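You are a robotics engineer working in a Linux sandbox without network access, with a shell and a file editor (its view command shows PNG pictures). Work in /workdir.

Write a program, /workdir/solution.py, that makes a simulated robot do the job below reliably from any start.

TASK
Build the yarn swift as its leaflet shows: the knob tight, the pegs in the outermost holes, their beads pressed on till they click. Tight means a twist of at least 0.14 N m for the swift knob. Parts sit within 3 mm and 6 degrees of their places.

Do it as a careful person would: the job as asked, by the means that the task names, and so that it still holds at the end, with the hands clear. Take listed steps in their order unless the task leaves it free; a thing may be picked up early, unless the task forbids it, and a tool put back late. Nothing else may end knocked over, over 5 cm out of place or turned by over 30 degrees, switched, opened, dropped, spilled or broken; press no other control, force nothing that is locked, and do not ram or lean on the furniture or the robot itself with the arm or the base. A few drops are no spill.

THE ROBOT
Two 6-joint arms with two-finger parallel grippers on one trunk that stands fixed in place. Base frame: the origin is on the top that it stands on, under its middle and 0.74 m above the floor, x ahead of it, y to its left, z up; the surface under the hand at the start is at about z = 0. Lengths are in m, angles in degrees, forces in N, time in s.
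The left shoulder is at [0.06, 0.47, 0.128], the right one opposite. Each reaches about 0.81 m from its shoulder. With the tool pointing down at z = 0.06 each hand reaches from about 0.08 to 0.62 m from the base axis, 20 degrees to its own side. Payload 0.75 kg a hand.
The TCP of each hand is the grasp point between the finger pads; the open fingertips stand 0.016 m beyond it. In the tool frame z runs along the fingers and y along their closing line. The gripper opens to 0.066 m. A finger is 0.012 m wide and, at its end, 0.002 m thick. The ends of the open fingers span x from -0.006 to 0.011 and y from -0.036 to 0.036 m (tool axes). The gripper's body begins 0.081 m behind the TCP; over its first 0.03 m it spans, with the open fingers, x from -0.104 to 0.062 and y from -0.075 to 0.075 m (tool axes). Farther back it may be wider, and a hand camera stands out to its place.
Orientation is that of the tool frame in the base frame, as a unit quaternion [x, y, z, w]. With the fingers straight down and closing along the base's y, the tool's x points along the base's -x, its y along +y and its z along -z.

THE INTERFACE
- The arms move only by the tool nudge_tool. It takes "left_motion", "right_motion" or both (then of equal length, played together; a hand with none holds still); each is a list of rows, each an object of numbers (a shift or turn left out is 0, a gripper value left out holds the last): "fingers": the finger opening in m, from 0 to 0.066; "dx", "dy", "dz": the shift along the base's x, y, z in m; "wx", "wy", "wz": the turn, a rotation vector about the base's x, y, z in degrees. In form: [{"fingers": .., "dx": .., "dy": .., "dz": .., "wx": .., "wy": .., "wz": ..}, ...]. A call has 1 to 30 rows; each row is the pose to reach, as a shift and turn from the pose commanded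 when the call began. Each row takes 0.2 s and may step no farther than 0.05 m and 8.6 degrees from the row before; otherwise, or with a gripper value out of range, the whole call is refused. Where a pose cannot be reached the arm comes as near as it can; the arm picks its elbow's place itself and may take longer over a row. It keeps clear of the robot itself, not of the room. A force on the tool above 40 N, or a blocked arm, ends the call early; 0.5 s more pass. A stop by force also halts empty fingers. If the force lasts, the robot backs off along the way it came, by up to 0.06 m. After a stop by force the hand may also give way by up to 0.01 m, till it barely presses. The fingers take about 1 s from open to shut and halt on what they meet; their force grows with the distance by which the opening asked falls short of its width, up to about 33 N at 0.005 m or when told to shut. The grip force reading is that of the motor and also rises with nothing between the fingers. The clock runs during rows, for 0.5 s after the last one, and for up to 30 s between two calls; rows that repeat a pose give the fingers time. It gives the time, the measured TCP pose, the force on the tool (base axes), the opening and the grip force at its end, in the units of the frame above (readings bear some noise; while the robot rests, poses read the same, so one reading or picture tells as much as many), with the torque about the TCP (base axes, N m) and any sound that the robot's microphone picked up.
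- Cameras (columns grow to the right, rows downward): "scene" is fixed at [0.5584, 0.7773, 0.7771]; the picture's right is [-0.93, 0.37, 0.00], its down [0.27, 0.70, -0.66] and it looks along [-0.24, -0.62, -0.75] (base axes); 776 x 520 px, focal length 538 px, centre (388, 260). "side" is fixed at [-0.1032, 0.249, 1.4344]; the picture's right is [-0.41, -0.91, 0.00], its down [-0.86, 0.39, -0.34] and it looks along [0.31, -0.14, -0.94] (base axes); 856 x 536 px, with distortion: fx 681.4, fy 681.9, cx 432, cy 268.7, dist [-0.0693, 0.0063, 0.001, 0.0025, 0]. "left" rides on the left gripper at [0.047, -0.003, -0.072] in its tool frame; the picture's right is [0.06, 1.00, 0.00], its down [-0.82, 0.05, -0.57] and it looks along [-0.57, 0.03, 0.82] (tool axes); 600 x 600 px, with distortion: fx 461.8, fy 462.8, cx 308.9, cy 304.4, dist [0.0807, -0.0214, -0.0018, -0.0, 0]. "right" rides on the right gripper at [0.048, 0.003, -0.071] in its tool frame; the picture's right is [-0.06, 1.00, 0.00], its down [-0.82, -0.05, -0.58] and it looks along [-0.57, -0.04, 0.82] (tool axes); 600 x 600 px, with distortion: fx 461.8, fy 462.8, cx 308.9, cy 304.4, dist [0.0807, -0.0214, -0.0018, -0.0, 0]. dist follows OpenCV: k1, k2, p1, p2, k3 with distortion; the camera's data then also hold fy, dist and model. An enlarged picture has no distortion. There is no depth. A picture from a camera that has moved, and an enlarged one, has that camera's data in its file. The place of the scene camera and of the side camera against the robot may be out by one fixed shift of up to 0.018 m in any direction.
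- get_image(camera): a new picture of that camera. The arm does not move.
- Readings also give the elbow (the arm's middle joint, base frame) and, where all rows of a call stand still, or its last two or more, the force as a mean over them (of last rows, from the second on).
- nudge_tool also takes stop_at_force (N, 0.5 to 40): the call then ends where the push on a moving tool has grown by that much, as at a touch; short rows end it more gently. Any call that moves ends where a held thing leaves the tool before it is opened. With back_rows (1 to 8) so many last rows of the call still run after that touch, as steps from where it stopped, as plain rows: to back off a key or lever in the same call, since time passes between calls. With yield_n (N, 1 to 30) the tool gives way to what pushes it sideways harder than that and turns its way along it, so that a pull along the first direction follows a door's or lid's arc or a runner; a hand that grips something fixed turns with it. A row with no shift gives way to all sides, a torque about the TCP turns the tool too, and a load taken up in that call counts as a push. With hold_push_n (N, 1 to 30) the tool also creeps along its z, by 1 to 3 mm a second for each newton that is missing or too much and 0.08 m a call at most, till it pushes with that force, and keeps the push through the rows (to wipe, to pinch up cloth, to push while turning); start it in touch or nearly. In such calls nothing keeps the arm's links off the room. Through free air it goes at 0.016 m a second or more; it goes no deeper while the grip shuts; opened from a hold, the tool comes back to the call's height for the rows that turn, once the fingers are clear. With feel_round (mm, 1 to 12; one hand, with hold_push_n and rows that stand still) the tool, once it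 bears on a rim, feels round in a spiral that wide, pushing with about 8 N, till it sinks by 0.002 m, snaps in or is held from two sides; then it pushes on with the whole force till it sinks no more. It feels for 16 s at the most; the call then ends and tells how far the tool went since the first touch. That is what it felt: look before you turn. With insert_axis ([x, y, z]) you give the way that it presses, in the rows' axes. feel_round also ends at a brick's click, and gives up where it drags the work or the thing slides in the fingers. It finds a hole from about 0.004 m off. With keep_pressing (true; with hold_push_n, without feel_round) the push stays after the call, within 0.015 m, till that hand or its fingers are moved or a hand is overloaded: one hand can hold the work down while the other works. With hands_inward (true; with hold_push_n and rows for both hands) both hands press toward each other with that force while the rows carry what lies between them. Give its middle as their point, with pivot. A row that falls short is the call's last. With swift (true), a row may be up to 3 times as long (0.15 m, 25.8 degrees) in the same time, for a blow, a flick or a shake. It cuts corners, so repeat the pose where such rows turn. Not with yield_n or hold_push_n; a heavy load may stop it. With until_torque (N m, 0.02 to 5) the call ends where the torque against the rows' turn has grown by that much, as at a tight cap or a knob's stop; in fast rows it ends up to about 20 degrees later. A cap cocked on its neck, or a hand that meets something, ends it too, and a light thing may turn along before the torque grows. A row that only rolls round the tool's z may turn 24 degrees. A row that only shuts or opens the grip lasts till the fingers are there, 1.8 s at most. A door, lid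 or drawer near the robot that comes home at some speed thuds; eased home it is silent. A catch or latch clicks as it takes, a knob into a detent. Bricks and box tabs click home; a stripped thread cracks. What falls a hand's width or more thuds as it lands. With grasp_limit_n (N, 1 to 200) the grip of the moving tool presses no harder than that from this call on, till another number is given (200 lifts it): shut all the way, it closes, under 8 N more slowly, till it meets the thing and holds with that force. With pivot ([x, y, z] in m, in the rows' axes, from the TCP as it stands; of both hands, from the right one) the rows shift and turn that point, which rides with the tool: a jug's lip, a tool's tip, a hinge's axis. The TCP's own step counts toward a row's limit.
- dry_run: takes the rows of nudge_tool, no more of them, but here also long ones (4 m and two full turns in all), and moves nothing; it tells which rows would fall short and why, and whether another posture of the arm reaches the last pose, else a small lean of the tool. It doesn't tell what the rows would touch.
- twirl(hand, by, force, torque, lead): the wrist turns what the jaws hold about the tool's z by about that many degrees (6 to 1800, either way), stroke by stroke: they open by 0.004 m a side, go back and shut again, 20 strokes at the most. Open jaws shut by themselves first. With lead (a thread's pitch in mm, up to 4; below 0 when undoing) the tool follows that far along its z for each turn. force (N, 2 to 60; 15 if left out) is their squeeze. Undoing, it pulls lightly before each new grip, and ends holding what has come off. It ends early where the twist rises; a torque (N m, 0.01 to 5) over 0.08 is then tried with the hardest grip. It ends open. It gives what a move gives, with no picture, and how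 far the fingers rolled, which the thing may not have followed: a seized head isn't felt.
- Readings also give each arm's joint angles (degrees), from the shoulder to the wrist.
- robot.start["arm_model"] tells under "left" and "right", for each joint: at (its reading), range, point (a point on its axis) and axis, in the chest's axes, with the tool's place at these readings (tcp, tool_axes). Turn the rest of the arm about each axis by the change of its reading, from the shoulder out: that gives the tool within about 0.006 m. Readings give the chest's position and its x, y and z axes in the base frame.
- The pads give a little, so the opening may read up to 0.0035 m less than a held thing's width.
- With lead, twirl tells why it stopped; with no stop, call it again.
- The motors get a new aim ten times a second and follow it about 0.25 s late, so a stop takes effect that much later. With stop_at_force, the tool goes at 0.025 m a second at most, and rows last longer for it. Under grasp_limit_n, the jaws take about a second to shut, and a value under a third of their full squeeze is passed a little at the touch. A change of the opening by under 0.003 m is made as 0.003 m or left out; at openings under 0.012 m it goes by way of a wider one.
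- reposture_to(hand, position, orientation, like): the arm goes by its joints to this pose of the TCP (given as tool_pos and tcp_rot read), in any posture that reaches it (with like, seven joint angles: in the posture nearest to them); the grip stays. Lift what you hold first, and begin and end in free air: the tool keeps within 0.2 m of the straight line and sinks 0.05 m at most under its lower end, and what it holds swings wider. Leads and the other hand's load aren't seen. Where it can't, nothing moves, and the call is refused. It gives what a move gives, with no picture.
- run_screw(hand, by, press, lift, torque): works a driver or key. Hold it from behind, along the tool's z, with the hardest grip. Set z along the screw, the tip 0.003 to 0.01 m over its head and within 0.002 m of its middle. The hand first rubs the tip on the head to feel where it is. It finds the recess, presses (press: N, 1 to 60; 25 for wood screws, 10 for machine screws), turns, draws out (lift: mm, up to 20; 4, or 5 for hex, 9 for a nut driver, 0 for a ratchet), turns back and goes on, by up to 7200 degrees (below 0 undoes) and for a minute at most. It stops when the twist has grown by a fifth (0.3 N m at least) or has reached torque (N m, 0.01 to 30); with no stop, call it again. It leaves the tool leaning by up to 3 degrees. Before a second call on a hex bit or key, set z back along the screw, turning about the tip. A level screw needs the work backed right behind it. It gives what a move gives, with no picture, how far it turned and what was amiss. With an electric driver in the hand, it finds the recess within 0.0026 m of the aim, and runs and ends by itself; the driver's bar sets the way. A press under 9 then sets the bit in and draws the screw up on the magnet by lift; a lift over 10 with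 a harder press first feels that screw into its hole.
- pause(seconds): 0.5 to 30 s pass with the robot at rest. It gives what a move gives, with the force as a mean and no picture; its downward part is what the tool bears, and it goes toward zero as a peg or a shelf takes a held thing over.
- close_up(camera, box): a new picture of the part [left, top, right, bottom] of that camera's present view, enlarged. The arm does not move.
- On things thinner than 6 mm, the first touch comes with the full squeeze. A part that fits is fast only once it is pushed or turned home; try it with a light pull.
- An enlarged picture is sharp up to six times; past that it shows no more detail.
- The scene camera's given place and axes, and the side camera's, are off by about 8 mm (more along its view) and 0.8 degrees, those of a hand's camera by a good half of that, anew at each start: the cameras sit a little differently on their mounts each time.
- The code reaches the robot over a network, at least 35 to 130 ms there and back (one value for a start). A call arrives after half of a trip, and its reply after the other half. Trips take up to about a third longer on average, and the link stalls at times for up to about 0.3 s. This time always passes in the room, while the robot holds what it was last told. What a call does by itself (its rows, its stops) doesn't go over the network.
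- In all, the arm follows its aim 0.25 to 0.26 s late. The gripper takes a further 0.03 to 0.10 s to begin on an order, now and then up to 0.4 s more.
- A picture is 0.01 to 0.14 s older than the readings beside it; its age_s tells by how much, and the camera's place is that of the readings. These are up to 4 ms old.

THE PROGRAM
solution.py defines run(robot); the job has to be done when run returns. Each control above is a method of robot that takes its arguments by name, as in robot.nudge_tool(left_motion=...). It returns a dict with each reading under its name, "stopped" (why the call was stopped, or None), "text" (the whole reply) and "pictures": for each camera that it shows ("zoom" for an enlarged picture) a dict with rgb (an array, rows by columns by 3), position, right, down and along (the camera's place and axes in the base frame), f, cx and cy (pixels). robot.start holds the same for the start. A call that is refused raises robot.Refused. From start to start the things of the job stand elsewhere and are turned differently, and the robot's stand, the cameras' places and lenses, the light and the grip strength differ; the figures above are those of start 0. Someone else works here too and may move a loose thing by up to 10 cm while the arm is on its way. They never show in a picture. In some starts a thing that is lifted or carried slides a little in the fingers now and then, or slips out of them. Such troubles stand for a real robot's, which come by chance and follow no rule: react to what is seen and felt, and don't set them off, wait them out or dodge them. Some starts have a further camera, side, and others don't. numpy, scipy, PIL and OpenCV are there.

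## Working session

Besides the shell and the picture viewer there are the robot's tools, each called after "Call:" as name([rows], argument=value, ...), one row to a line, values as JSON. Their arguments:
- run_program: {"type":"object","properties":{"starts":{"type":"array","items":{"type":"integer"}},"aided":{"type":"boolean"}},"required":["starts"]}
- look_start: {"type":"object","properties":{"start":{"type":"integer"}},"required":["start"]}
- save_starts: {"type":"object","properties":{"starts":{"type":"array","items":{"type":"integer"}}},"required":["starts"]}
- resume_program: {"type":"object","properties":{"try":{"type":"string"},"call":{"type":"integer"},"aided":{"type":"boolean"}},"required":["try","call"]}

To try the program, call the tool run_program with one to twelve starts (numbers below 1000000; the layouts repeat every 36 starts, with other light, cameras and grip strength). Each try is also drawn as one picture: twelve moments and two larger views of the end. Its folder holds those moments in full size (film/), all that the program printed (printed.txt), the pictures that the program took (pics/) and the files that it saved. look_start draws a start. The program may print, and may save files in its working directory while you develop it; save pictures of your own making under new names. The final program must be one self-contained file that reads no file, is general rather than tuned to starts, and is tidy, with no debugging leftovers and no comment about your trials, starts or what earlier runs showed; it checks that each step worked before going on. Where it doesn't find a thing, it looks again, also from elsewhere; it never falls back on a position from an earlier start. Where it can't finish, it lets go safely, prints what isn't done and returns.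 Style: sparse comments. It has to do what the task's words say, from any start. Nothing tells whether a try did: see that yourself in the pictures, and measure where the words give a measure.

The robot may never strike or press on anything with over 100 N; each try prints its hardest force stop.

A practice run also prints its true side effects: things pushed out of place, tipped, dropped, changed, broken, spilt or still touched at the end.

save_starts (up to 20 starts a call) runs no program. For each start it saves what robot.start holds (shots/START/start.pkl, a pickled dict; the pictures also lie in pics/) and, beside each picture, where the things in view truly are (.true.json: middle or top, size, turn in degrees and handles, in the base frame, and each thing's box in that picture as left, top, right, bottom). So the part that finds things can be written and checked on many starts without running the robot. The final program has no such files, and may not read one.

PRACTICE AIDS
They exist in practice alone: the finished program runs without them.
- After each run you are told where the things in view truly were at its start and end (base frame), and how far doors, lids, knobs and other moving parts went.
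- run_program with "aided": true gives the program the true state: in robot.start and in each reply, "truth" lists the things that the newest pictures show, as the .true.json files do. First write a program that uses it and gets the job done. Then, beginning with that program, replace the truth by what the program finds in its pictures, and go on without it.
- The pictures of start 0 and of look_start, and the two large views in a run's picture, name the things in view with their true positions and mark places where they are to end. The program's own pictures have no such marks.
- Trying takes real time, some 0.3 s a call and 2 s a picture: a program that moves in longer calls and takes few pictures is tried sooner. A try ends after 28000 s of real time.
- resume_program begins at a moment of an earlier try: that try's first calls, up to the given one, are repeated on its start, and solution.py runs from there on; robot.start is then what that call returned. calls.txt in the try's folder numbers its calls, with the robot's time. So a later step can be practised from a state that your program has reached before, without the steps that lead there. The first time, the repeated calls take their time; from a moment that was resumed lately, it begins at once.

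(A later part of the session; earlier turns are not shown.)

```bash
cd /workdir && sed -n 530,760p src/f_job.py
```

```text
    def lower(self, arm, X, R, tries):
        """Slides the engaged load down to X, working it free where it catches."""
        caught = 0
        while arm.point(arm.offset)[2] > X[2] + .0025 and caught < tries // 2:
            P = arm.point(arm.offset)
            z = max(X[2] - .003, P[2] - (.035 if P[2] < SPINDLE_STEP - .004 else .016))
            arm.move(X * FLAT + z * UP - R @ arm.offset, R, .008)
            P = arm.point(arm.offset)
            trace('lower', arm.load, arm=arm, miss=P - X)
            if P[2] < max(z + .005, X[2] + .0025):
                continue
            caught += 1
            arm.relax()
            if arm.load.kind == 'orange arm' and caught % 2 == 0:
                arm.press(.006)
                for angle in 3, -6, 9, -6:
                    arm.roll(angle, 2)
            else:
                arm.rub(arm.offset, X * FLAT + P[2] * UP, 4)

    def shows(self, view, part):
        """Whether the view shows a part of the swift in its place; a bead may lean aside with its peg."""
        guess, others = copy(part), [other for other in self.loose + self.swift if other is not part]
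        lean, is_bead = 1.5 * (part.kind == 'peg'), part.kind == 'bead'
        if is_bead:
            relocate([view], [guess], .008, others, .001)
        met = fit([view], [guess], [.001, .001, .001, lean, lean, part.is_bar], others, reaches=(10, 7, 4, 2.5, 2))
        trace('seated', guess, met=met, d=guess.p - part.p)
        if met < part.shape.plain or abs(guess.p - part.p)[2] > (.007 if is_bead else .0035):
            return False
        if is_bead:
            part.p = guess.p + (guess.p - view.p) * (part.p - guess.p)[2] / (guess.p - view.p)[2]
        return True

    def leave(self, arm, place, rise):
        """Lets go of the load, and counts it as mounted if it is then seen in its place."""
        part = arm.load
        arm.relax()
        self.release(arm, rise)
        self.mount(part, place)
        view = self.look(arm)
        self.track(view, .006, 6)
        if not self.shows(view, part):
            self.unmount(part)
            raise Failed(f'the {part.kind} is not in its place')

    def mount(self, part, place):
        part.p, part.R = place.p, place.R
        self.loose.remove(part)
        self.swift.append(part)

    def on_spindle(self, part):
        return part.kind not in ('peg', 'bead') and norm((part.p - self.foot.p) * FLAT) < .008 and part.p[2] < SPINDLE_TOP

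    def tap(self, bar):
        """Presses down the high side of a bar that has caught aslant on the spindle."""
        arm, tips = self.lookouts(bar.p)[0], np.array([.002, 0, .016])
        X = bar.world(np.r_[np.sign(bar.R[2, 0]) * .035, np.clip(bar.R[2, 1] / 5, -.009, .009), Bar.height])
        R = self.approach(arm, X, tips, .02, [bar, *self.swift], .008)
        arm.move(X * FLAT + (SEATS[bar.kind] + Bar.height - .006) * UP - R @ tips, R, .004)
        arm.rise(.05)

    def adopt(self, part):
        """Counts a part as mounted if it has turned up in its place."""
        if part.kind in SEATS:
            seat = Part(part.kind, self.foot.p + SEATS[part.kind] * UP, rot_z(bearing(part.R[:, 0])))
            if part.kind != 'knob' and norm(part.p - seat.p) < .004 and tilt_of(part.R) < (4 if part.is_bar else 8):
                self.mount(part, seat)
            elif part.is_bar and self.on_spindle(part) and part.p[2] < seat.p[2] + .012:
                part.lost = True
                self.tap(part)
                raise Failed(f'the {part.kind} is caught on the spindle')
            return
        group, place = (self.pegs, self.hole) if part.kind == 'peg' else (self.beads, self.tip)
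        for end in set(range(4) if part.kind == 'peg' else self.pegs) - set(group):
            if norm(part.p - place(end).p) < .008 and not part.fallen():
                group[end], part.unsure = part, False
                self.mount(part, part)

    def unmount(self, part):
        self.swift.remove(part)
        self.loose.append(part)
        self.beads = {end: bead for end, bead in self.beads.items() if bead is not part}
        part.lost = True

    def tall(self):
        """Balls around whatever stands as high as the cross."""
        balls = self.obstacles(without=self.swift)
        return balls[abs(balls[:, 2] - .09) < .01 + balls[:, 3]]

    def room(self, balls, yaw, bars=2):
        """How far the balls are, from above, from a cross so turned."""
        halves = [SWEEP * heading(yaw + 90 * k) for k in range(bars)]
        return max(min((segment_distance((balls[:, :3] - self.foot.p) * FLAT, -half, half) - balls[:, 3]).min()
                       for half in halves) - Bar.width / 2, .001)

    def bar_yaws(self, bar):
        """Directions in which to lay a bar on the spindle."""
        if bar.kind == 'orange arm':
            return self.cross_yaw() + np.array([90, 270])
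        tall, second = self.tall(), self.find('orange arm')[0].balls()
        return min(range(0, 180, 5), key=lambda yaw: 1 / self.room(tall, yaw) + 1 / self.room(second, yaw, 1)) + np.array([0, 180])

    def stack(self, kind):
        """Puts a part over the spindle."""
        if not self.find(kind):
            return
        if kind == 'column':
            self.make_room()
        part = self.find(kind)[0]
        arm = self.pick(part, lambda: self.plan_mount(part, self.foot.p, self.obstacles(without=[part])))
        arm.rise(.02)
        R = self.upright(arm)
        turns = self.bar_yaws(part) - bearing(R @ arm.load_axes[:, 0]) if part.is_bar else ANY_TURN
        yaw = 0

        def seat():
            return Part(kind, self.foot.p + SEATS[kind] * UP, rot_z(self.cross_yaw() + 90 if kind == 'orange arm' else yaw))

        placing = self.placing(arm, self.foot.p + SPINDLE_TOP * UP, arm.offset, R, opening_for(part), self.obstacles(arm, self.swift),
                               turns, (0, .022, SEATS[kind] - SPINDLE_TOP), -160 * (kind == 'knob'))
        if placing is NOWHERE:
            raise Failed(f'no room to mount the {kind}')
        self.travel(arm, arm.solve(placing.p + .022 * UP, placing.R))
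        yaw = bearing(placing.R @ arm.load_axes[:, 0])
        depth = SPINDLE_TOP - SEATS[kind] - Bar.height / 2 * (kind == 'orange arm')
        place = self.start_thread(arm, seat, depth) if kind == 'knob' else self.insert(arm, seat, depth, LET_GO.get(kind, 0), 8)
        self.leave(arm, place, max(.135 - arm.pose()[0][2], 0) + .025)

    def start_thread(self, arm, seat, depth):
        """Feels the knob onto the spindle and gives it its first turn, until it stands a light pull."""
        knob = arm.load
        for _ in range(3):
            self.sight(arm)
            if arm.slid() > .012 or tilt_of(knob.R) > 14:
                break
            X, _ = self.aim(arm, seat(), depth)
            arm.rub(arm.offset, X, 8, .0012)
            trace('in', knob, arm=arm, miss=arm.point(arm.offset) - X)
            arm.press(.004)
            roll = arm.command[5]
            if arm.roll(162 - roll, 14, until_torque=.12):
                # Cocked on the thread: undo the turn.
                arm.roll(roll - arm.command[5], 14)
            if not arm.tug():
                self.sight(arm, .25)
                return seat().moved(.006 * UP)
            arm.rise(.018, .007)
            arm.roll(roll - arm.command[5])
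        knob.unsure = True
        raise Failed('the knob has not taken the thread')

    def screw(self):
        """Turns the knob home, stroke by stroke."""
        knob = self.find('knob', self.swift)[0]
        arm = min(self.arms, key=lambda arm: norm(arm.pose()[0] - knob.p) if norm(arm.pose()[0] - knob.p) < .1
                  else norm(arm.shoulder - knob.p))
        offset, idle = UP * (knob.hold.height + knob.hold.bite), []
        q = arm.solve(knob.p + offset + .02 * UP, tool_axes(bearing(knob.p - arm.shoulder)))
        self.travel(arm, np.r_[q[:5], -160], .05)
        for _ in range(12):
            view = self.look(arm)
            if self.track(view, .009, 6) < .5:
                raise Failed('the swift is not where it was')
            met = fit([view], [knob], [0, 0, .001, 0, 0, 0])
            trace('knob', knob, met=met, arm=arm)
            R = align(arm.pose()[1][:, 2], -UP) @ arm.pose()[1]
            arm.move(knob.p + offset, R)
            arm.settle(offset, knob.p, .0006, .002)
            if abs(arm.grip(0) - knob.hold.width) > .005:
                raise Failed('the knob was not gripped')
            stopped = arm.roll(162 - arm.command[5], 14, until_torque=.12)
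            trace('stroke', knob, arm=arm, stopped=stopped)
            if stopped:
                break
            idle.append(arm.read('wrist_torque')[2])
            knob.p = knob.p - .001 * UP
            arm.grip(.05)
            arm.roll(-160 - arm.command[5])
        else:
            raise Failed('the knob does not get tight')
        twist = 0
        for _ in range(6):
            if twist < .2:
                arm.roll(2, 1)
                twist = arm.read('wrist_torque')[2] - np.median(idle or [.15])
                trace('tight', knob, arm=arm)
        arm.relax()
        arm.grip(.05)
        arm.rise(.04)
        knob.p = self.foot.p + SEATS['knob'] * UP
        view = self.look(arm)
        self.track(view, .012, 12)
        if twist < .2 or not self.shows(view, knob):
            raise Failed('the knob is not tight')

    def straddle(self, angle):
        """The pose of a hand over the arm of the cross that points that way."""
        return self.hub() + GRIP_ON_ARM * heading(angle) + .012 * UP, tool_axes(angle + 180)

    def swing(self, arm, end, toward):
        """Straddles that end of the cross and turns it to a bearing."""
        for _ in range(3):
            p, R = self.straddle(self.cross_yaw() + 90 * end)
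            self.travel(arm, arm.solve(p + .04 * UP, R), .044)
            view = self.look(arm)
            if self.track(view, 0, 15) > .4:
                break
            self.track(view, .009, 45)
        else:
            raise Failed('the cross is not where it was')
        start = self.cross_yaw() + 90 * end
        angle = wrap(toward - start)
        arm.move(*self.straddle(start))
        arm.follow([[arm.joints(), *[arm.solve(*self.straddle(a)) for a in start + np.linspace(0, angle, 20)]]], .008)
        self.spin(self.cross(), angle)

    def uncover(self, part):
        """Turns the cross, as far as it turns freely, until a part beneath it lies midway between two arms."""
        if len(self.cross()) < 2 or norm(part.p - self.foot.p) > SWEEP + .1 or part.p[2] > .05:
            return
        arm, yaw, tall = self.lookouts(self.foot.p)[0], self.cross_yaw(), self.tall()
        least = min(self.room(tall, yaw), .008)
        angles = [a for end in (90, -90) for a in takewhile(lambda a: self.room(tall, yaw + a) >= least, range(0, end, end // 18))]
        angle = max(angles, key=lambda a: self.room(part.balls(), yaw + a) - abs(a) / 1e4)
        if angle:
            end = round((bearing(arm.shoulder - self.foot.p) - yaw - angle / 2) / 90)
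            self.swing(arm, end, yaw + 90 * end + angle)
            arm.rise(.04)
            self.track(self.look(arm), 0, 12)
```

```bash
cd /workdir && sed -n 94,116p runs/054_start96/trace.txt; sed -n 218,250p runs/054_start96/calls.txt | cut -c1-220
```

```text
211 302s track foot [214.9,33.7,0.0] err[1.9,-1.3,0.0] tilt0/0.0 yaw129.7 tilt0.7 (-50,0) met=0.85 drift=[-0.2,-0.4,0.0]
211 302s seated collar [214.8,33.6,97.6] err[1.8,-1.4,0.1] tilt0/0.0 met=0.89 d=[-0.0,-0.1,0.6]
213 306s confirm knob [281.8,-178.4,0.0] err[2.8,-1.4,0.0] tilt0/0.0 score=0.47 both=[0.5]
215 309s over knob [281.8,-178.4,0.0] r g54.5 F[-3.3,-4.8,2.7] cost0.8 pitch0 miss=[-0.1,-0.6,-0.5]
217 310s load knob [282.8,-178.4,1.5] err[2.8,-2.4,1.5] tilt0/0.0 r g31.4 F[-1.0,-0.1,2.6] off[-0.1,0.4,18.5] met=0.49 moved=[0.5,-0.9,-1.5]
220 317s load knob [216.7,35.3,142.0] err[3.6,2.3,1.0] tilt0/0.2 r g31.4 F[4.5,12.1,3.5] off[0.4,-0.5,17.1] met=0.54 moved=[1.4,-0.6,-0.3]
220 317s track foot [214.7,34.7,0.0] err[1.7,-0.3,0.0] tilt0/0.0 yaw129.6 tilt0.6 (-50,0) met=0.85 drift=[1.4,1.0,0.0]
221 318s aim knob [216.7,35.3,142.0] r g31.4 F[6.3,17.5,2.0] miss=[0.0,-0.1,2.1] X=[214.7,34.7,117.7]
229 331s in knob [216.7,35.3,142.0] r g31.4 F[-1.8,-5.7,4.5] miss=[-0.3,-1.6,1.3]
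233 340s pull knob [216.7,35.3,142.0] r g31.4 F[1.5,6.2,-2.7] rose=[209.6,30.9,0.5]
234 340s load knob [209.5,33.2,119.6] err[1.4,2.6,0.6] tilt2/2.1 r g31.4 F[1.5,6.2,-2.7] off[1.8,-1.1,16.7] met=0.46 moved=[1.0,0.8,-0.1]
234 340s track foot [215.1,36.1,0.0] err[2.1,1.1,0.0] tilt0/0.0 yaw129.8 tilt1.7 (-50,0) met=0.77 drift=[0.1,0.1,0.0]
236 ['grip', 'release', 'leave', 'stack'] thud 
238 344s track foot [215.3,36.6,0.0] err[2.3,1.6,0.0] tilt0/0.0 yaw129.7 tilt0.3 (-50,0) met=0.87 drift=[-0.0,-0.7,0.0]
238 344s seated knob [215.7,36.3,113.1] err[-86.3,180.3,111.1] tilt175/0.0 met=0.32 d=[0.4,-0.2,0.1]
241 356s track foot [216.9,35.9,0.0] err[3.9,0.9,0.0] tilt0/0.0 yaw129.6 tilt0.4 (-50,0) met=0.89 drift=[-1.0,-0.4,-0.0]
241 356s knob knob [216.9,35.9,112.3] err[-87.1,180.9,112.3] tilt180/0.0 r g50.5 F[4.3,20.0,2.5] met=0.35
245 361s FAILED the knob was not gripped tb=
255 378s track foot [215.2,34.8,0.0] err[2.2,-0.2,0.0] tilt0/0.0 yaw129.8 tilt0.1 (-50,0) met=0.89 drift=[-0.1,0.2,0.0]
257 385s track foot [213.8,33.7,0.0] err[0.8,-1.3,0.0] tilt0/0.0 yaw129.9 tilt0.3 (-50,0) met=0.89 drift=[0.4,1.5,0.0]
257 385s knob knob [213.8,33.7,112.4] err[-90.2,178.7,112.4] tilt180/0.0 l g49.8 F[0.4,-0.8,3.4] met=0.30
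259 388s FAILED the knob was not gripped tb=
267 400s track foot [215.4,35.1,0.0] err[2.4,0.1,0.0] tilt0/0.0 yaw129.8 tilt0.1 (-50,0) met=0.91 drift=[-0.1,0.1,0.0]
218 311.2 s nudge_tool
219 316.6 s nudge_tool
220 316.6 s get_image
221 318.3 s nudge_tool
222 319.9 s nudge_tool
223 321.4 s nudge_tool
224 323.0 s nudge_tool
225 324.6 s nudge_tool
226 326.2 s nudge_tool
227 327.8 s nudge_tool
228 329.3 s nudge_tool
229 330.9 s nudge_tool
230 332.1 s nudge_tool
231 337.4 s nudge_tool
232 338.3 s nudge_tool
233 339.5 s nudge_tool
234 339.6 s get_image
235 340.8 s nudge_tool
236 342.6 s nudge_tool
237 343.6 s nudge_tool
238 343.7 s get_image
239 350.8 s nudge_tool
240 355.7 s nudge_tool
241 355.8 s get_image
242 357.2 s nudge_tool
243 358.2 s nudge_tool
244 359.3 s nudge_tool
245 360.9 s nudge_tool
246 361.8 s nudge_tool
247 362.8 s nudge_tool
248 364.0 s nudge_tool
249 364.9 s nudge_tool
250 365.9 s nudge_tool
```

```bash
cd /workdir && python3 rs.py s450 054:96 220 234 238 241 && cat src/a_arm.py
```

```text
python3.13: can't open file '/workdir/rs.py': [Errno 2] No such file or directory
```

View /workdir/view/m.png

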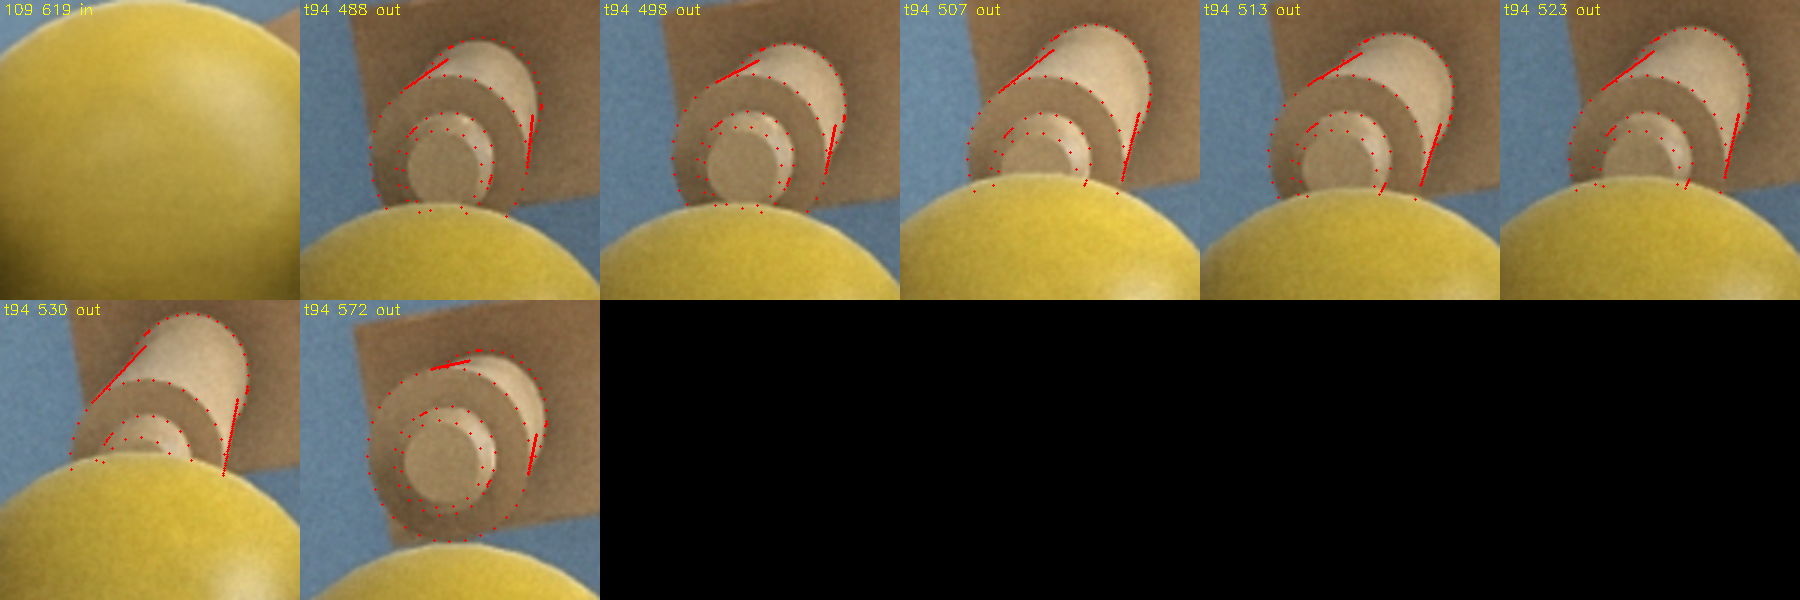

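```bash
cd /workdir/dev && python3 rs.py s450 raw 054:96 220 234 238 241 ; cd ..; cat src/a_arm.py
```

```text
"""Builds the yarn swift with two soft arms, guided by their hand cameras. Metres and degrees."""
from collections import namedtuple
from contextlib import suppress
from copy import copy
from functools import lru_cache, partial
from itertools import chain, combinations, product, takewhile

import cv2
import numpy as np
from scipy import ndimage
from scipy.optimize import least_squares
from scipy.spatial.distance import cdist
from scipy.spatial.transform import Rotation

UP = np.array([0., 0., 1.])
FLAT = np.array([1., 1., 0.])
OPEN = .066


class Failed(Exception):
    """A step did not work."""


def norm(v):
    return np.linalg.norm(v, axis=-1)


def unit(v):
    return v / np.maximum(norm(v), 1e-12)[..., None]


def wrap(angle, period=360):
    return (angle + period / 2) % period - period / 2


def heading(angle):
    return np.array([np.cos(np.radians(angle)), np.sin(np.radians(angle)), 0.])


def bearing(v):
    return np.degrees(np.arctan2(v[1], v[0]))


def rot_z(angle):
    c, s, _ = heading(angle)
    return np.array([[c, -s, 0], [s, c, 0], [0, 0, 1]])


def rot_y(angle):
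    c, s, _ = heading(angle)
    return np.array([[c, 0, s], [0, 1, 0], [-s, 0, c]])


def turn(vector):
    return cv2.Rodrigues(np.radians(np.asarray(vector, float)))[0]


def turn_of(R):
    return Rotation.from_matrix(R).as_rotvec(degrees=True)


def tilt_of(R):
    return np.degrees(np.arccos(np.clip(R[2, 2], -1, 1)))


def tilt_between(A, B):
    return np.degrees(np.arccos(np.clip((np.sum(A * B) - 1) / 2, -1, 1)))


def align(a, b):
    """The smallest rotation that takes the direction a to b."""
    return turn(unit(np.cross(a, b + [1e-9, 3e-9, 2e-9])) * np.degrees(np.arccos(np.clip(a @ b, -1, 1))))


def segment_distance(X, a, b):
    t = np.clip(((X - a) * (b - a)).sum(-1) / np.maximum(norm(b - a) ** 2, 1e-12), 0, 1)
    return norm(X - a - t[..., None] * (b - a))


def ball_line(a, b, radius, count):
    return np.c_[np.linspace(a, b, count), np.full(count, radius)]


def ball_ring(middle, reach, radius):
    around = np.linspace(0, 360, int(5 * reach / radius), endpoint=False)
    return np.array([[*(middle + reach * heading(a)), radius] for a in around])


def tool_axes(azimuth, pitch=0.):
    """Fingers down, closing across the azimuth; a negative pitch points them along it."""
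    return rot_z(azimuth) @ rot_y(pitch) @ np.diag([-1., 1., -1.])


def camera_axes(picture):
    u, _, v = np.linalg.svd(np.array([picture['right'], picture['down'], picture['along']], float).T)
    return u @ v


@lru_cache
def hand_boxes(gap):
    """Lowest and highest corners of boxes around the hand, in tool axes."""
    z = np.array([16, 9, 1, -10, -26, -46, -70])
    grown, y = np.minimum((16 - z[1:]) / 58, 1), gap * 500
    boxes = [((-4 - 24 * g, side * y, low), (8 + 20 * g, side * (y + 2 + 25 * g), high))
             for g, low, high in zip(grown, z[1:], z) for side in (1, -1)]
    boxes += [((-25, -75, -98), (25, 75, -70)), ((25, -14, -95), (63, 14, -72)),
              ((-120, -25, -140), (0, 25, -90)), ((-42, -42, -230), (42, 42, -98))]
    return np.min(boxes, 1) / 1000, np.max(boxes, 1) / 1000


class Link:
    """The robot, with its newest readings and what it has heard."""

    def __init__(self, robot):
        self.robot, self.readings, self.sounds, self.adrift = robot, robot.start, '', {'left', 'right'}

    def call(self, name, **arguments):
        try:
            reply = getattr(self.robot, name)(**arguments)
        except self.robot.Refused as refusal:
            raise Failed(f'{name} was refused: {refusal}')
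        if reply.get('stopped'):
            self.adrift = {'left', 'right'}
        if 'left_tool_pos' in reply:
            self.readings = reply
        self.sounds += ' ' + str(reply.get('heard') or '')
        return reply


class Arm:
    UPPER, FORE, HAND = np.array([.0596, 0, .3]), .3, .1998
    LOW = np.array([-170, -90, 20, -165, 8, -170])
    HIGH = np.array([170, 68, 168, 165, 123, 170])
    FRICTION = np.array([.3, .55, .45, .2, .15, .33])
    # Spread of the errors: joint zeros, camera turn and shift, base shift and turn.
    ERRORS = np.r_[1.5, 1, 1, 4, 3, 4, [.4] * 3, [.004] * 3, [.006] * 3, [.5] * 3]

    def __init__(self, link, name):
        self.link, self.name = link, name
        start = link.readings
        model, picture = start['arm_model'][name], start['pictures'][name]
        self.shoulder = np.add(start['chest position'], model['point'][1])
        self.base = np.vstack([ball_ring(self.shoulder * FLAT + .05 * UP, .09, .03), [*self.shoulder, .055]])
        self.side = 1 if name == 'right' else -1
        p, R = np.array(self.read('tool_pos')), Rotation.from_quat(self.read('tcp_rot')).as_matrix()
        self.mount = R.T @ (picture['position'] - p), R.T @ camera_axes(picture)
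        self.errors, self.known = np.zeros(18), (None, None)
        self.command = self.joints()
        self.load = self.offset = self.load_axes = self.table_colour = None

    def read(self, key):
        return self.link.readings[f'{self.name}_{key}']

    def chain(self, q):
        """Nominal elbow, wrist, TCP and tool axes."""
        R = rot_z(q[0]) @ rot_y(q[1])
        elbow = self.shoulder + R @ self.UPPER
        R = R @ rot_y(q[2])
        wrist = elbow + R[:, 2] * self.FORE
        R = R @ rot_z(q[3]) @ rot_y(q[4]) @ rot_z(q[5])
        return elbow, wrist, wrist + R[:, 2] * self.HAND, R

    def unchain(self, p, R):
        w = p - R[:, 2] * self.HAND - self.shoulder
        upper, bend = norm(self.UPPER), np.arctan2(self.UPPER[0], self.UPPER[2])
        e = np.arccos(np.clip((w @ w - upper ** 2 - self.FORE ** 2) / (2 * upper * self.FORE), -1, 1))
        lift = np.arctan2(norm(w[:2]), w[2]) - np.arctan2(self.FORE * np.sin(e), upper + self.FORE * np.cos(e))
        q = np.degrees([np.arctan2(w[1], w[0]), lift - bend, e + bend])
        M = (rot_z(q[0]) @ rot_y(q[1] + q[2])).T @ R
        return np.r_[q, bearing(M[:, 2]), tilt_of(M), bearing(M[2] * [-1, 1, 1])]

    def joints(self):
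        """The joint readings, made finer by the reading of the tool's position."""
        if self.known[0] is not self.link.readings:
            q = np.delete(self.read('joint angles'), 2) * [self.side, 1, 1, self.side, 1, self.side]
            p = self.chain(q)[2]
            J = np.array([self.chain(q + d)[2] - p for d in np.eye(6) / 10]).T * 10
            self.known = self.link.readings, q + J.T @ np.linalg.solve(J @ J.T + 2e-6 * np.eye(3), self.read('tool_pos') - p)
        return self.known[1].copy()

    def pose(self, q=None, errors=None):
        """The true TCP and tool axes at these joint readings."""
        e = self.errors if errors is None else errors
        p, R = self.chain((self.joints() if q is None else q) + e[:6])[2:]
        B = turn(e[15:])
        return B @ (p - self.shoulder) + self.shoulder + e[12:15], B @ R

    def camera(self, q, errors=None):
        e = self.errors if errors is None else errors
        p, R = self.pose(q, e)
        return p + R @ (self.mount[0] + e[9:12]), R @ turn(e[6:9]) @ self.mount[1]

    def solve(self, p, R):
        e = self.errors
        B = turn(e[15:])
        return self.unchain(B.T @ (p - self.shoulder - e[12:15]) + self.shoulder, B.T @ R) - e[:6]

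    def slack(self, q):
        return min((q - self.LOW).min(), (self.HIGH - q).min())

    def point(self, offset, q=None):
        p, R = self.pose(q)
        return p + R @ offset

    def rates(self, offset):
        """How a point of the hand moves per degree of each joint."""
        q = self.joints()
        return np.array([self.point(offset, q + d) - self.point(offset, q - d) for d in np.eye(6) / 2]).T

    def sag(self, q):
        return np.array([0, 2 * norm((self.chain(q)[1] - self.shoulder)[:2]), .5, 0, 0, 0])

    def play(self, commands, fingers=None, **options):
        """Sends joint commands as rows; returns why the motion was stopped, if it was."""
        for first in range(0, len(commands), 30):
            p0, R0 = self.chain(self.command)[2:]
            rows = []
            for q in commands[first:first + 30]:
                p, R = self.chain(q)[2:]
                rows.append(dict(zip(('dx', 'dy', 'dz', 'wx', 'wy', 'wz'), np.r_[p - p0, turn_of(R @ R0.T)].tolist())))
                if fingers is not None:
                    rows[-1]['fingers'] = float(np.clip(fingers, 0, OPEN))
            stopped = self.link.call('nudge_tool', **{self.name + '_motion': rows}, **options)['stopped']
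            self.command = self.joints() if stopped else q.copy()
            if stopped:
                return stopped
        return None

    def run(self, commands, fingers=None):
        stopped = self.play(commands, fingers)
        if stopped:
            raise Failed(f'the {self.name} arm was stopped: {stopped}')

    def push(self, goal, rows):
        self.run(np.linspace(self.command, goal, max(rows, len(self.bridge(self.command, goal))) + 1)[1:])

    def grip(self, opening):
        self.play([self.command], opening)
        return self.gap()

    def sync(self):
        """Ties the commanded pose to the measured one; only in free air."""
        q = self.joints()
        q = q - self.sag(q)
        p, R = self.chain(q)[2:]
        try:
            self.link.call('reposture_to', hand=self.name, position=p.tolist(),
                           orientation=Rotation.from_matrix(R).as_quat().tolist())
        except Failed:
            return
        self.command = q
        self.link.adrift.discard(self.name)

    def line(self, q, p, R=None):
        """Joints along the straight way from the joints q to a pose."""
        p0, R0 = self.pose(q)
        w = turn_of(R @ R0.T) if R is not None else np.zeros(3)
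        n = int(max(norm(p - p0) / .012, norm(w) / 4)) + 1
        way = [self.solve(p0 + (p - p0) * t, turn(w * t) @ R0) for t in np.arange(1, n + 1) / n]
        return [q] + [np.clip(s, self.LOW - 2, self.HIGH + 2) for s in way]

    def follow(self, legs, speed=.035, fingers=None):
        """Runs through legs of joint waypoints, leading each joint by its friction and sag."""
        rows = [legs[0][0]]
        for leg in legs:
            leg = np.array(leg)
            poses = [self.chain(q)[2:] for q in leg]
            steps = [max(norm(b[0] - a[0]) / speed, tilt_between(a[1], b[1]) / 7, abs(d).max() / 7, 1e-6)
                     for a, b, d in zip(poses, poses[1:], np.diff(leg, axis=0))]
            gone = np.r_[0, np.cumsum(steps)]
            n = int(gone[-1] + 1.7)
            marks = np.minimum(np.arange(1, n + 1) / (n - .7), 1) * gone[-1]
            rows += list(np.array([np.interp(marks, gone, joint) for joint in leg.T]).T)
        lead = self.command + self.sag(rows[0]) - rows[0]
        commands = [self.command]
        for a, b in zip(rows, rows[1:]):
            lead = np.clip(lead + 4 * (b - a), -self.FRICTION, self.FRICTION)
            commands += self.bridge(commands[-1], b + lead - self.sag(b))
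        self.run(commands[1:], fingers)

    def bridge(self, a, b):
        """Rows from one command to the next within the limits of a step."""
        (p0, R0), (p1, R1) = self.chain(a)[2:], self.chain(b)[2:]
        n = int(max(norm(p1 - p0) / .046, tilt_between(R0, R1) / 8.2)) + 1
        return list(np.linspace(a, b, n + 1)[1:])

    def move(self, p, R=None, speed=.012, fingers=None):
        self.follow([self.line(self.joints(), np.asarray(p, float), R)], speed, fingers)

    def reach(self, offset, X, R, tolerance, mask=1):
        """Brings a point of the hand to X, aiming beyond it by what it fell short."""
        p = self.pose()[0]
        for _ in range(3):
            miss = (X - self.point(offset)) * mask
            if norm(miss) > tolerance:
                p = p + miss
                self.move(p, R, .008)

    def rise(self, height, speed=.02):
        self.move(self.pose()[0] + height * UP, speed=speed)

    def back_off(self, distance):
        self.move(self.point(-distance * UP))

    def nudge(self, offset, shift, rows=2):
        """Shifts a point of the hand a little, by the three joints that do so most finely."""
        q, step = self.joints(), np.zeros(6)
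        step[[1, 3, 4]] = np.linalg.solve(self.rates(offset)[:, [1, 3, 4]], shift)
        self.push(q - self.sag(q) + (abs(step) > .08) * (.9 * step + self.FRICTION * np.sign(step)), rows)

    def settle(self, offset, X, tolerance=.0007, in_height=.0012, tries=4):
        for _ in range(tries):
            miss = X - self.point(offset)
            miss[2] *= abs(miss[2]) > in_height
            if norm(miss) < tolerance:
                return
            self.nudge(offset, miss)
        if self.point(offset)[2] > X[2] + in_height:
            # Something is in the way below: take the weight off it.
            self.nudge(offset, .0005 * UP)

    def press(self, depth, rows=3):
        """Leans on what lies below, as hard as if to sink by that depth."""
        q, goal = self.joints(), self.command.copy()
        step = depth / -self.rates(np.zeros(3))[2, 1]
        goal[1] = q[1] + step + self.FRICTION[1] * np.sign(step) - self.sag(q)[1]
        self.push(goal, rows)

    def relax(self):
        self.push(self.joints() - self.sag(self.joints()), 2)

    def tug(self):
        """Pulls lightly upward; tells whether the load came along."""
        self.relax()
        height = self.pose()[0][2]
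        self.press(-.007)
        trace('pull', self.load, arm=self, rose=self.pose()[0] - height * UP)
        return self.pose()[0][2] > height + .0035

    def rub(self, offset, X, tries, drop=.002):
        """Slides a point of the load over a rim towards X, pressing lightly; tells whether it dropped in."""
        drag, last = .0015, None
        for k in range(tries):
            q, P, rates = self.joints(), self.point(offset), self.rates(offset)
            if P[2] < X[2] - drop:
                break
            miss, touching = (X - P)[:2], P[2] < X[2] + .002
            if last is not None:
                went = (P - last[0])[:2] @ last[1] / (last[1] @ last[1])
                drag = np.clip(drag + .001 * (went < .4) - .0007 * (went > 1.6), .0005, .005)
            if touching and norm(miss) < .0007:
                miss = .001 * heading(137 * k)[:2]
            last = (P, miss) if touching else None
            lean = np.linalg.solve(rates[:2, 3:5], miss * (1 + drag / norm(miss) if touching else .5))
            goal = self.command.copy()
            goal[3:5] = lean + (q[3:5] + self.FRICTION[3:5] * np.clip(lean / .15, -1, 1) if touching else goal[3:5])
            goal[1] = q[1] + (X[2] - P[2] - .0035) / rates[2, 1] + self.FRICTION[1] - self.sag(q)[1]
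            self.push(goal, 5)
        return self.point(offset)[2] < X[2] - drop

    def peck(self, offset, X):
        """Lets a point of the load down through X with a few newtons at most; tells whether it sank in."""
        stalls, P = 0, self.point(offset)
        for _ in range(8):
            if stalls == 2 or P[2] < X[2] - .0045:
                break
            self.nudge(offset, (X - P) * FLAT * (P[2] > X[2]) - .0035 * UP)
            last, P = P, self.point(offset)
            trace('peck', miss=P - X)
            stalls += P[2] > max(last[2] - .0019, X[2] - .003)
        return P[2] < X[2] - .003

    def roll(self, angle, step=22, **options):
        """Turns about the tool's z, clockwise from above; returns why it was stopped, if it was."""
        return self.play(np.linspace(self.command, self.command + np.eye(6)[5] * angle, int(abs(angle) / step) + 2)[1:], **options)

    def take(self, part):
        p, R = self.pose()
        self.load, self.offset, self.load_axes = part, (part.p - p) @ R, R.T @ part.R

    def carry(self):
        if self.load:
            p, R = self.pose()
            self.load.p, self.load.R = p + R @ self.offset, R @ self.load_axes

    def middle(self):
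        """The middle of the load, in tool axes."""
        return self.offset + self.load_axes[:, 2] * self.load.shape.height / 2

    def load_balls(self):
        balls = self.load.shape.balls()
        return np.c_[balls[:, :3] @ self.load_axes.T + self.offset, balls[:, 3]]

    def lowest(self, q):
        """The height of the fingertips, or of the load if that is lower."""
        p, R = self.pose(q)
        balls = np.vstack([[0, 0, .016, 0], self.load_balls() if self.load else np.zeros((0, 4))])
        return p[2] + (balls[:, :3] @ R[2] - balls[:, 3]).min()

    def gap(self):
        return round(self.read('finger_gap'), 3)

    def holds(self):
        return self.load is not None and .004 < self.gap() < self.load.hold.width + .012

    def slid(self):
        """How far the load has slid from between the pads."""
        hold = self.load.hold
        return norm((self.offset + self.load_axes[:, 2] * hold.height - hold.bite * UP)[self.load.is_bar:])

    def balls(self):
        """The arm with its load, as an obstacle."""
        q = self.joints()
        (p, R), (elbow, wrist) = self.pose(), self.chain(q + self.errors[:6])[:2]
        P = np.vstack([np.stack(np.meshgrid(*[np.linspace(a, b, int((b - a) / .025) + 2) for a, b in zip(*box)]), -1).reshape(-1, 3)
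                       for box in zip(*hand_boxes(self.gap()))])
        self.carry()
        return np.vstack([np.c_[P @ R.T + p, np.full(len(P), .005)], self.base, ball_line(elbow, wrist, .04, 8),
                          ball_line(self.shoulder, elbow, .045, 8), self.load.balls() if self.load else np.zeros((0, 4))])

    def clearance(self, q, gap, balls, loaded=False):
        """How near the arm would come to the balls, to the table or to itself."""
        (p, R), (low, high) = self.pose(q), hand_boxes(gap)
        elbow, wrist, p0, R0 = self.chain(q)
        room = (segment_distance(balls[:, :3], *self.chain(q + self.errors[:6])[:2]) - balls[:, 3]).min() - .04
        above = p[2] + np.minimum(low * R[2], high * R[2])[-4:].sum(1).min()
        own = np.vstack([self.base, ball_line(self.shoulder, elbow, .04, 8), ball_line(elbow, .7 * wrist + .3 * elbow, .015, 8)])
        balls = balls[norm(balls[:, :3] - p + .06 * R[:, 2]) < .25 + balls[:, 3]]
        P = np.vstack([(balls[:, :3] - p) @ R, (own[:, :3] - p0) @ R0])
        distance = norm(np.maximum(np.maximum(low - P[:, None], P[:, None] - high), 0)).min(1)
        if loaded:
            held = self.load_balls()
            distance = np.minimum(distance, (cdist(P, held[:, :3]) - held[:, 3]).min(1))
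        distance -= np.r_[balls[:, 3], own[:, 3]]
        return min(room, above, distance[:-8].min(), 5 * distance[-8:].min())
```

View /workdir/view/m.png

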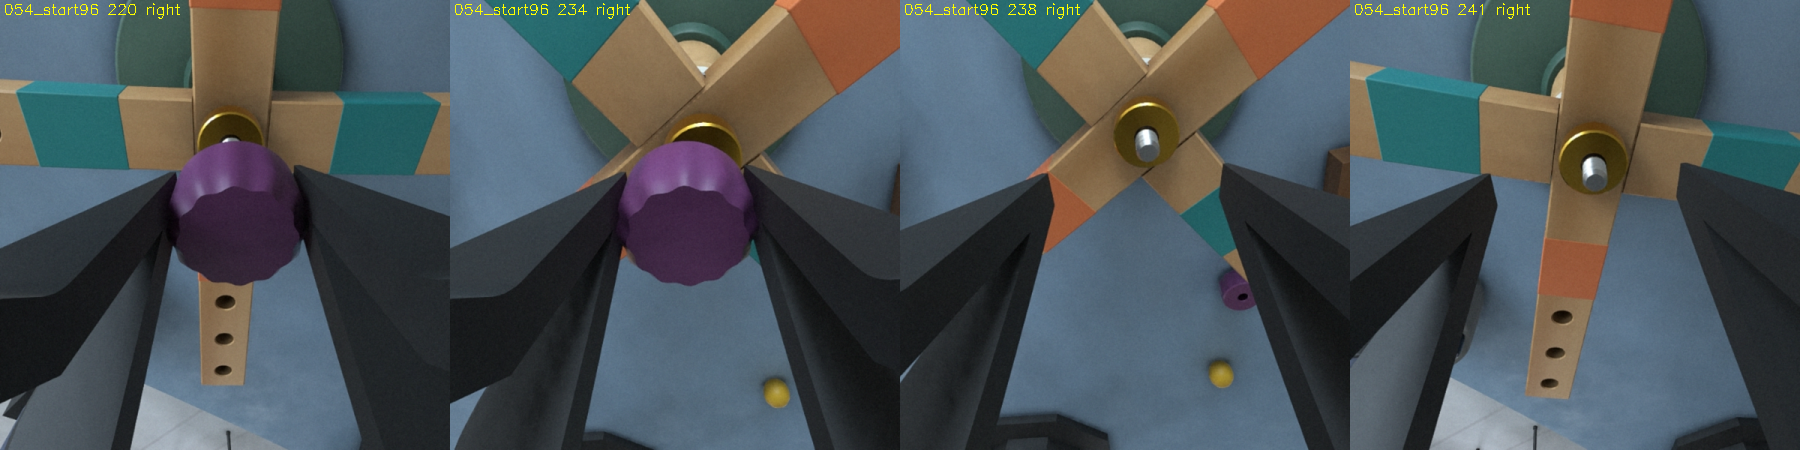

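```bash
cd /workdir && grep -h -B1 -A1 " pull knob" runs/05[1-4]_*/trace.txt runs/04[5-9]_*/trace.txt runs/050_*/trace.txt | grep -v "^--" | awk '{print}' | sed 's/\[[-0-9.,]*\] r g/ g/; s/\[[-0-9.,]*\] l g/ g/' | cut -c1-170 | grep -v "^.*load" | paste - - | cut -c1-200 | head -80; cat dev/rs.py | head -60
```

```text
207 292s in knob  g32.0 F[1.5,2.6,6.4] miss=[0.4,0.6,-2.8]	211 303s pull knob  g32.0 F[7.1,17.6,-1.2] rose=[251.6,10.0,-0.0]
274 421s in knob  g32.4 F[-4.2,-9.4,0.5] miss=[0.2,0.2,-2.7]	278 433s pull knob  g32.3 F[4.4,10.7,-4.6] rose=[276.3,5.7,0.1]
245 343s in knob  g32.8 F[-5.2,-15.0,-2.9] miss=[0.6,0.4,-2.7]	249 353s pull knob  g32.8 F[3.7,12.6,-4.2] rose=[216.6,46.9,0.0]
249 361s in knob  g31.7 F[-1.1,-1.8,3.5] miss=[0.8,0.1,-2.2]	253 372s pull knob  g31.5 F[4.5,13.7,-2.8] rose=[240.8,6.6,0.0]
237 359s in knob  g31.9 F[0.4,-3.0,1.9] miss=[0.7,0.1,-2.9]	241 371s pull knob  g31.5 F[1.7,4.6,-8.2] rose=[229.7,17.8,0.1]
229 336s in knob  g31.8 F[-1.6,-7.8,5.4] miss=[0.4,0.0,-2.3]	233 345s pull knob  g31.8 F[6.8,18.4,-1.6] rose=[239.0,4.7,-0.1]
228 329s in knob  g32.6 F[-0.1,-1.5,1.8] miss=[1.1,-0.1,-1.4]	232 338s pull knob  g32.6 F[4.2,14.3,-2.7] rose=[213.8,33.2,0.1]
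258 374s in knob  g32.6 F[-5.2,-16.5,-1.4] miss=[0.2,0.3,-2.0]	262 384s pull knob  g32.6 F[0.4,-3.1,-9.4] rose=[222.8,36.6,0.0]
269 393s in knob  g32.3 F[-4.5,-10.3,-3.7] miss=[0.2,0.7,-2.6]	273 405s pull knob  g32.3 F[5.5,13.7,-3.1] rose=[264.9,7.1,0.2]
245 356s in knob  g31.3 F[-0.2,-6.9,8.2] miss=[1.1,2.1,-2.3]	249 366s pull knob  g31.3 F[2.3,9.6,-3.8] rose=[217.8,43.4,-0.0]
237 347s in knob  g32.8 F[-0.8,0.6,1.5] miss=[-0.7,-1.0,-2.5]	241 356s pull knob  g32.5 F[6.6,-12.3,-4.3] rose=[242.0,6.8,0.1]
269 408s in knob  g31.6 F[0.6,1.4,8.2] miss=[-0.2,-0.9,-2.1]	273 418s pull knob  g31.3 F[7.0,-12.9,-4.6] rose=[231.8,90.5,0.0]
269 380s in knob  g32.3 F[-2.8,-6.4,1.7] miss=[0.4,-0.3,-2.8]	273 391s pull knob  g31.6 F[6.5,19.5,-2.0] rose=[233.6,2.9,0.0]
292 416s in knob  g31.3 F[-5.5,10.6,-0.2] miss=[-0.2,-0.2,-2.2]	296 427s pull knob  g31.3 F[5.6,-10.9,-8.4] rose=[273.5,40.6,0.1]
296 424s in knob  g31.4 F[1.2,-2.5,4.8] miss=[-0.6,-0.7,-2.4]	300 434s pull knob  g31.3 F[4.1,-6.7,-6.0] rose=[276.9,18.7,0.1]
225 360s in knob  g31.3 F[-5.1,-9.5,2.9] miss=[0.7,-0.1,-2.6]	229 370s pull knob  g31.3 F[1.9,3.5,-8.5] rose=[248.4,-10.9,0.1]
273 407s in knob  g32.3 F[-4.1,2.2,6.5] miss=[-0.7,-0.1,-2.2]	277 415s pull knob  g31.5 F[5.0,-12.7,-6.8] rose=[203.7,111.3,-0.0]
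236 380s in knob  g31.4 F[-1.9,3.5,1.6] miss=[-0.4,-0.3,-3.1]	240 390s pull knob  g31.3 F[3.9,-9.7,-4.9] rose=[209.2,78.8,0.1]
261 390s in knob  g31.3 F[-0.7,2.2,2.9] miss=[-0.9,-0.7,-2.4]	265 400s pull knob  g31.3 F[1.2,-4.5,-9.1] rose=[222.3,41.6,0.1]
244 348s in knob  g31.7 F[0.3,-2.7,4.2] miss=[0.8,0.1,-3.1]	248 357s pull knob  g31.5 F[0.9,5.0,-4.7] rose=[241.0,7.2,-0.1]
231 363s in knob  g32.6 F[0.0,1.3,3.8] miss=[1.0,1.5,-1.5]	235 373s pull knob  g32.6 F[-1.7,-3.7,-11.1] rose=[252.6,15.7,0.1]
236 342s in knob  g31.4 F[-2.8,-6.5,2.2] miss=[-0.4,0.5,-0.1]	240 351s pull knob  g31.5 F[-2.5,-10.1,-13.2] rose=[255.1,9.2,0.1]
219 334s in knob  g31.7 F[2.6,4.5,9.0] miss=[0.7,0.9,-2.6]	223 345s pull knob  g31.4 F[6.9,18.6,-1.3] rose=[241.8,38.7,0.0]
222 333s in knob  g32.2 F[-2.5,-6.3,-0.9] miss=[0.9,0.4,-2.5]	226 346s pull knob  g31.8 F[-2.5,-10.9,-12.2] rose=[246.2,27.2,0.0]
229 331s in knob  g31.4 F[-1.8,-5.7,4.5] miss=[-0.3,-1.6,1.3]	233 340s pull knob  g31.4 F[1.5,6.2,-2.7] rose=[209.6,30.9,0.5]
229 348s in knob  g32.5 F[-1.1,-0.2,3.5] miss=[0.3,0.2,-2.2]	233 357s pull knob  g32.0 F[4.5,11.1,-4.0] rose=[223.0,24.3,-0.0]
237 355s in knob  g31.5 F[-0.8,-1.8,6.0] miss=[1.0,1.0,-2.4]	241 365s pull knob  g31.5 F[3.1,10.3,-3.4] rose=[224.0,27.7,-0.0]
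223 326s in knob  g32.2 F[-0.6,-5.8,1.0] miss=[1.4,0.3,-3.1]	227 338s pull knob  g31.4 F[3.0,10.0,-6.7] rose=[197.3,-45.4,0.1]
235 343s in knob  g31.4 F[-4.8,-14.8,-1.7] miss=[0.5,0.9,-2.1]	239 352s pull knob  g31.4 F[1.1,3.1,-8.9] rose=[250.6,13.0,-0.0]
243 341s in knob  g32.0 F[-2.1,-2.0,2.3] miss=[0.5,1.0,-2.7]	247 351s pull knob  g31.5 F[5.8,19.0,0.7] rose=[228.5,23.8,-0.1]
291 456s in knob  g31.9 F[-2.0,3.5,2.4] miss=[-0.4,-0.2,-3.1]	295 466s pull knob  g31.6 F[5.3,-11.5,-6.7] rose=[233.9,89.6,0.0]
247 390s in knob  g31.1 F[-0.1,4.1,6.0] miss=[-1.2,-1.9,-3.9]	251 400s pull knob  g31.1 F[4.1,-14.3,-3.8] rose=[208.9,79.8,0.1]
227 321s in knob  g32.3 F[-0.6,0.3,3.0] miss=[0.8,0.6,-2.4]	231 332s pull knob  g32.1 F[6.5,19.1,0.7] rose=[244.9,29.9,-0.0]
226 339s in knob  g31.5 F[-4.4,-12.2,2.4] miss=[0.8,0.5,-2.7]	230 348s pull knob  g31.3 F[5.4,19.0,-0.8] rose=[225.4,37.2,-0.0]
245 344s in knob  g31.8 F[0.2,0.6,3.3] miss=[0.6,0.8,-2.7]	249 353s pull knob  g31.8 F[6.6,19.4,-0.5] rose=[222.9,25.8,-0.0]
250 384s in knob  g31.5 F[-4.1,-8.1,0.8] miss=[0.8,0.7,-3.5]	254 396s pull knob  g31.4 F[4.0,11.3,-2.7] rose=[232.1,28.9,0.0]
249 362s in knob  g32.2 F[-1.3,-1.6,3.2] miss=[0.9,1.0,-3.0]	253 375s pull knob  g31.4 F[3.3,10.3,-5.9] rose=[211.8,-46.8,0.1]
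251 378s in knob  g32.5 F[0.5,2.3,2.7] miss=[-0.6,-0.4,-2.6]	255 389s pull knob  g32.5 F[2.4,-7.9,-8.2] rose=[221.3,40.6,0.1]
253 362s in knob  g31.7 F[0.0,-1.1,3.5] miss=[0.4,1.0,-1.7]	257 372s pull knob  g31.3 F[1.1,3.1,-9.4] rose=[240.9,8.3,0.0]
250 385s in knob  g32.5 F[-2.4,-9.0,0.3] miss=[1.4,0.2,-2.6]	254 394s pull knob  g32.5 F[1.7,4.5,-7.2] rose=[252.3,12.9,0.1]
236 335s in knob  g32.4 F[-4.1,-10.4,-2.0] miss=[1.1,0.2,-2.7]	240 346s pull knob  g32.4 F[7.2,19.8,-1.4] rose=[251.4,10.0,0.0]
212 318s in knob  g32.3 F[-0.3,-2.4,3.7] miss=[0.8,0.4,-2.6]	216 330s pull knob  g31.5 F[-1.6,-4.0,-10.1] rose=[238.8,39.2,0.1]
264 386s in knob  g32.0 F[1.0,1.1,5.9] miss=[0.4,-0.1,-3.2]	268 396s pull knob  g32.0 F[3.5,6.3,-8.3] rose=[268.0,11.1,0.2]
244 346s in knob  g32.4 F[-0.5,3.6,6.2] miss=[0.4,1.2,-2.2]	248 357s pull knob  g32.0 F[4.2,19.0,-1.8] rose=[203.8,41.7,0.0]
243 352s in knob  g31.7 F[4.1,8.0,3.0] miss=[0.6,0.1,-1.0]	247 365s pull knob  g31.5 F[3.5,6.7,-5.3] rose=[240.3,16.0,-0.7]
210 291s in knob  g31.3 F[1.4,0.2,6.2] miss=[-0.5,-0.9,0.9]	214 302s pull knob  g31.5 F[2.9,7.8,-5.3] rose=[257.2,6.4,0.0]
250 363s in knob  g31.3 F[-0.1,1.1,4.9] miss=[0.3,-0.1,-2.1]	254 372s pull knob  g31.3 F[-3.3,-7.7,-10.8] rose=[218.3,42.8,0.0]
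246 368s in knob  g31.5 F[-1.8,-4.8,0.2] miss=[-0.1,0.8,-1.6]	250 376s pull knob  g31.5 F[3.3,8.8,-4.0] rose=[241.0,14.1,0.1]
246 347s in knob  g31.4 F[5.6,9.3,8.6] miss=[0.0,-0.3,-3.0]	250 356s pull knob  g31.4 F[5.3,11.7,-2.9] rose=[263.8,0.0,0.1]
235 335s in knob  g32.6 F[-3.9,-9.4,2.8] miss=[0.4,0.6,-1.5]	239 344s pull knob  g32.6 F[9.4,18.4,0.6] rose=[271.5,14.1,-0.0]
243 337s in knob  g31.7 F[-2.9,-6.5,1.2] miss=[0.4,0.8,-3.0]	247 346s pull knob  g31.7 F[6.9,14.8,0.3] rose=[264.2,0.6,-0.1]
263 382s in knob  g31.3 F[-5.2,-13.0,-0.6] miss=[0.9,0.2,-2.4]	267 390s pull knob  g31.3 F[2.6,5.5,-5.9] rose=[294.5,-0.9,0.0]
259 379s in knob  g32.0 F[-0.9,-4.5,1.4] miss=[0.2,-0.3,-2.7]	263 390s pull knob  g31.5 F[5.3,10.5,-4.6] rose=[284.3,2.6,0.1]
223 329s in knob  g31.5 F[-3.9,-10.7,-0.5] miss=[1.0,-0.0,-1.9]	227 338s pull knob  g31.5 F[3.9,7.2,-6.4] rose=[282.4,-0.1,0.0]
249 371s in knob  g31.6 F[1.0,-0.3,2.0] miss=[1.4,0.8,-1.8]	253 383s pull knob  g31.4 F[4.1,16.8,-0.5] rose=[205.8,27.9,0.0]
255 361s in knob  g31.3 F[-1.8,-10.9,-2.6] miss=[1.6,1.2,-2.5]	259 370s pull knob  g31.3 F[5.0,12.5,-4.1] rose=[248.1,16.5,-0.0]
251 380s in knob  g32.7 F[-5.2,-9.8,2.9] miss=[0.6,-0.1,-2.8]	255 392s pull knob  g32.7 F[8.7,16.2,-0.6] rose=[279.0,11.5,0.0]
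351 503s in knob  g32.2 F[-2.6,-5.8,1.1] miss=[0.8,0.5,-2.5]	355 514s pull knob  g31.5 F[7.5,19.8,-0.1] rose=[226.5,25.0,-0.0]
210 297s in knob  g31.4 F[2.4,4.2,8.5] miss=[0.0,-0.1,-2.5]	214 305s pull knob  g31.4 F[2.4,7.6,-6.3] rose=[274.7,-0.2,-0.0]
from off import *
import off
off.trace=lambda *a,**k:None
def R_(name): return sorted(glob.glob('/workdir/runs/%s_start%s'%tuple(name.split(':'))))[0]
_L={}
def log(run):
    if run not in _L:
        L=readlog(run);_L[run]=L[:1]+[('pad',{},{'pictures':{},'n':-1},'')]*(L[1][2]['n']-1)+L[1:]
    return _L[run]
def setstate(J,st):
    P=[Part(*p) for p in st['parts']];J.swift,J.loose=P[:st['nswift']],P[st['nswift']:];J.foot=P[0] if P else None
    J.pegs={k:P[i] for k,i in st['pegs'].items()};J.beads={k:P[i] for k,i in st['beads'].items()}
    for a in J.arms:
        a.errors,a.command,l,a.offset,a.load_axes,a.table_colour,a.mount=st['arms'][a.name];a.load=None if l is None else P[l]
        if st['helper']==a.name:J.helper=a
def restore(run,n):
    """Job at the picture of call n (or the last one before it), and that view."""
    L=log(run)
    class Rb: start=L[0][2]
    J=Job(Rb);e=[l for l in L[1:n+1] if l[2]['pictures']][-1];d=e[2]
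    J.link.readings=[l[2] for l in L[:d['n']+1] if 'left_tool_pos' in l[2]][-1];setstate(J,d['state'])
    if os.path.exists(run+'/end.pkl'):
        t,J.fixed,_=pickle.load(open(run+'/end.pkl','rb'));J.table=Table.__new__(Table);J.table.__dict__=t
    J.link.call=lambda name,**k:{'pictures':{k['camera']:picture(d)}}
    v=J.look([a for a in J.arms if a.name==e[1]['camera']][0]);v.truth=d.get('truth');v.n=d['n'];return J,v
if __name__=='__main__':
    ims=[];lab=[];size=450;raw=False
    for a in sys.argv[1:]:
        if ':' in a: run=R_(a)
        elif a=='raw': raw=True
        elif a[0]=='s': size=int(a[1:])
        else:
            J,v=restore(run,int(a));ims.append(v.rgb[:,:,::-1] if raw else draw(v,J.swift+J.loose));lab.append('%s %d %s'%(run[-11:],v.n,v.arm.name))
    mosaic(ims,'/workdir/view/m.png',min(len(ims),1800//size),size,size,lab)
```

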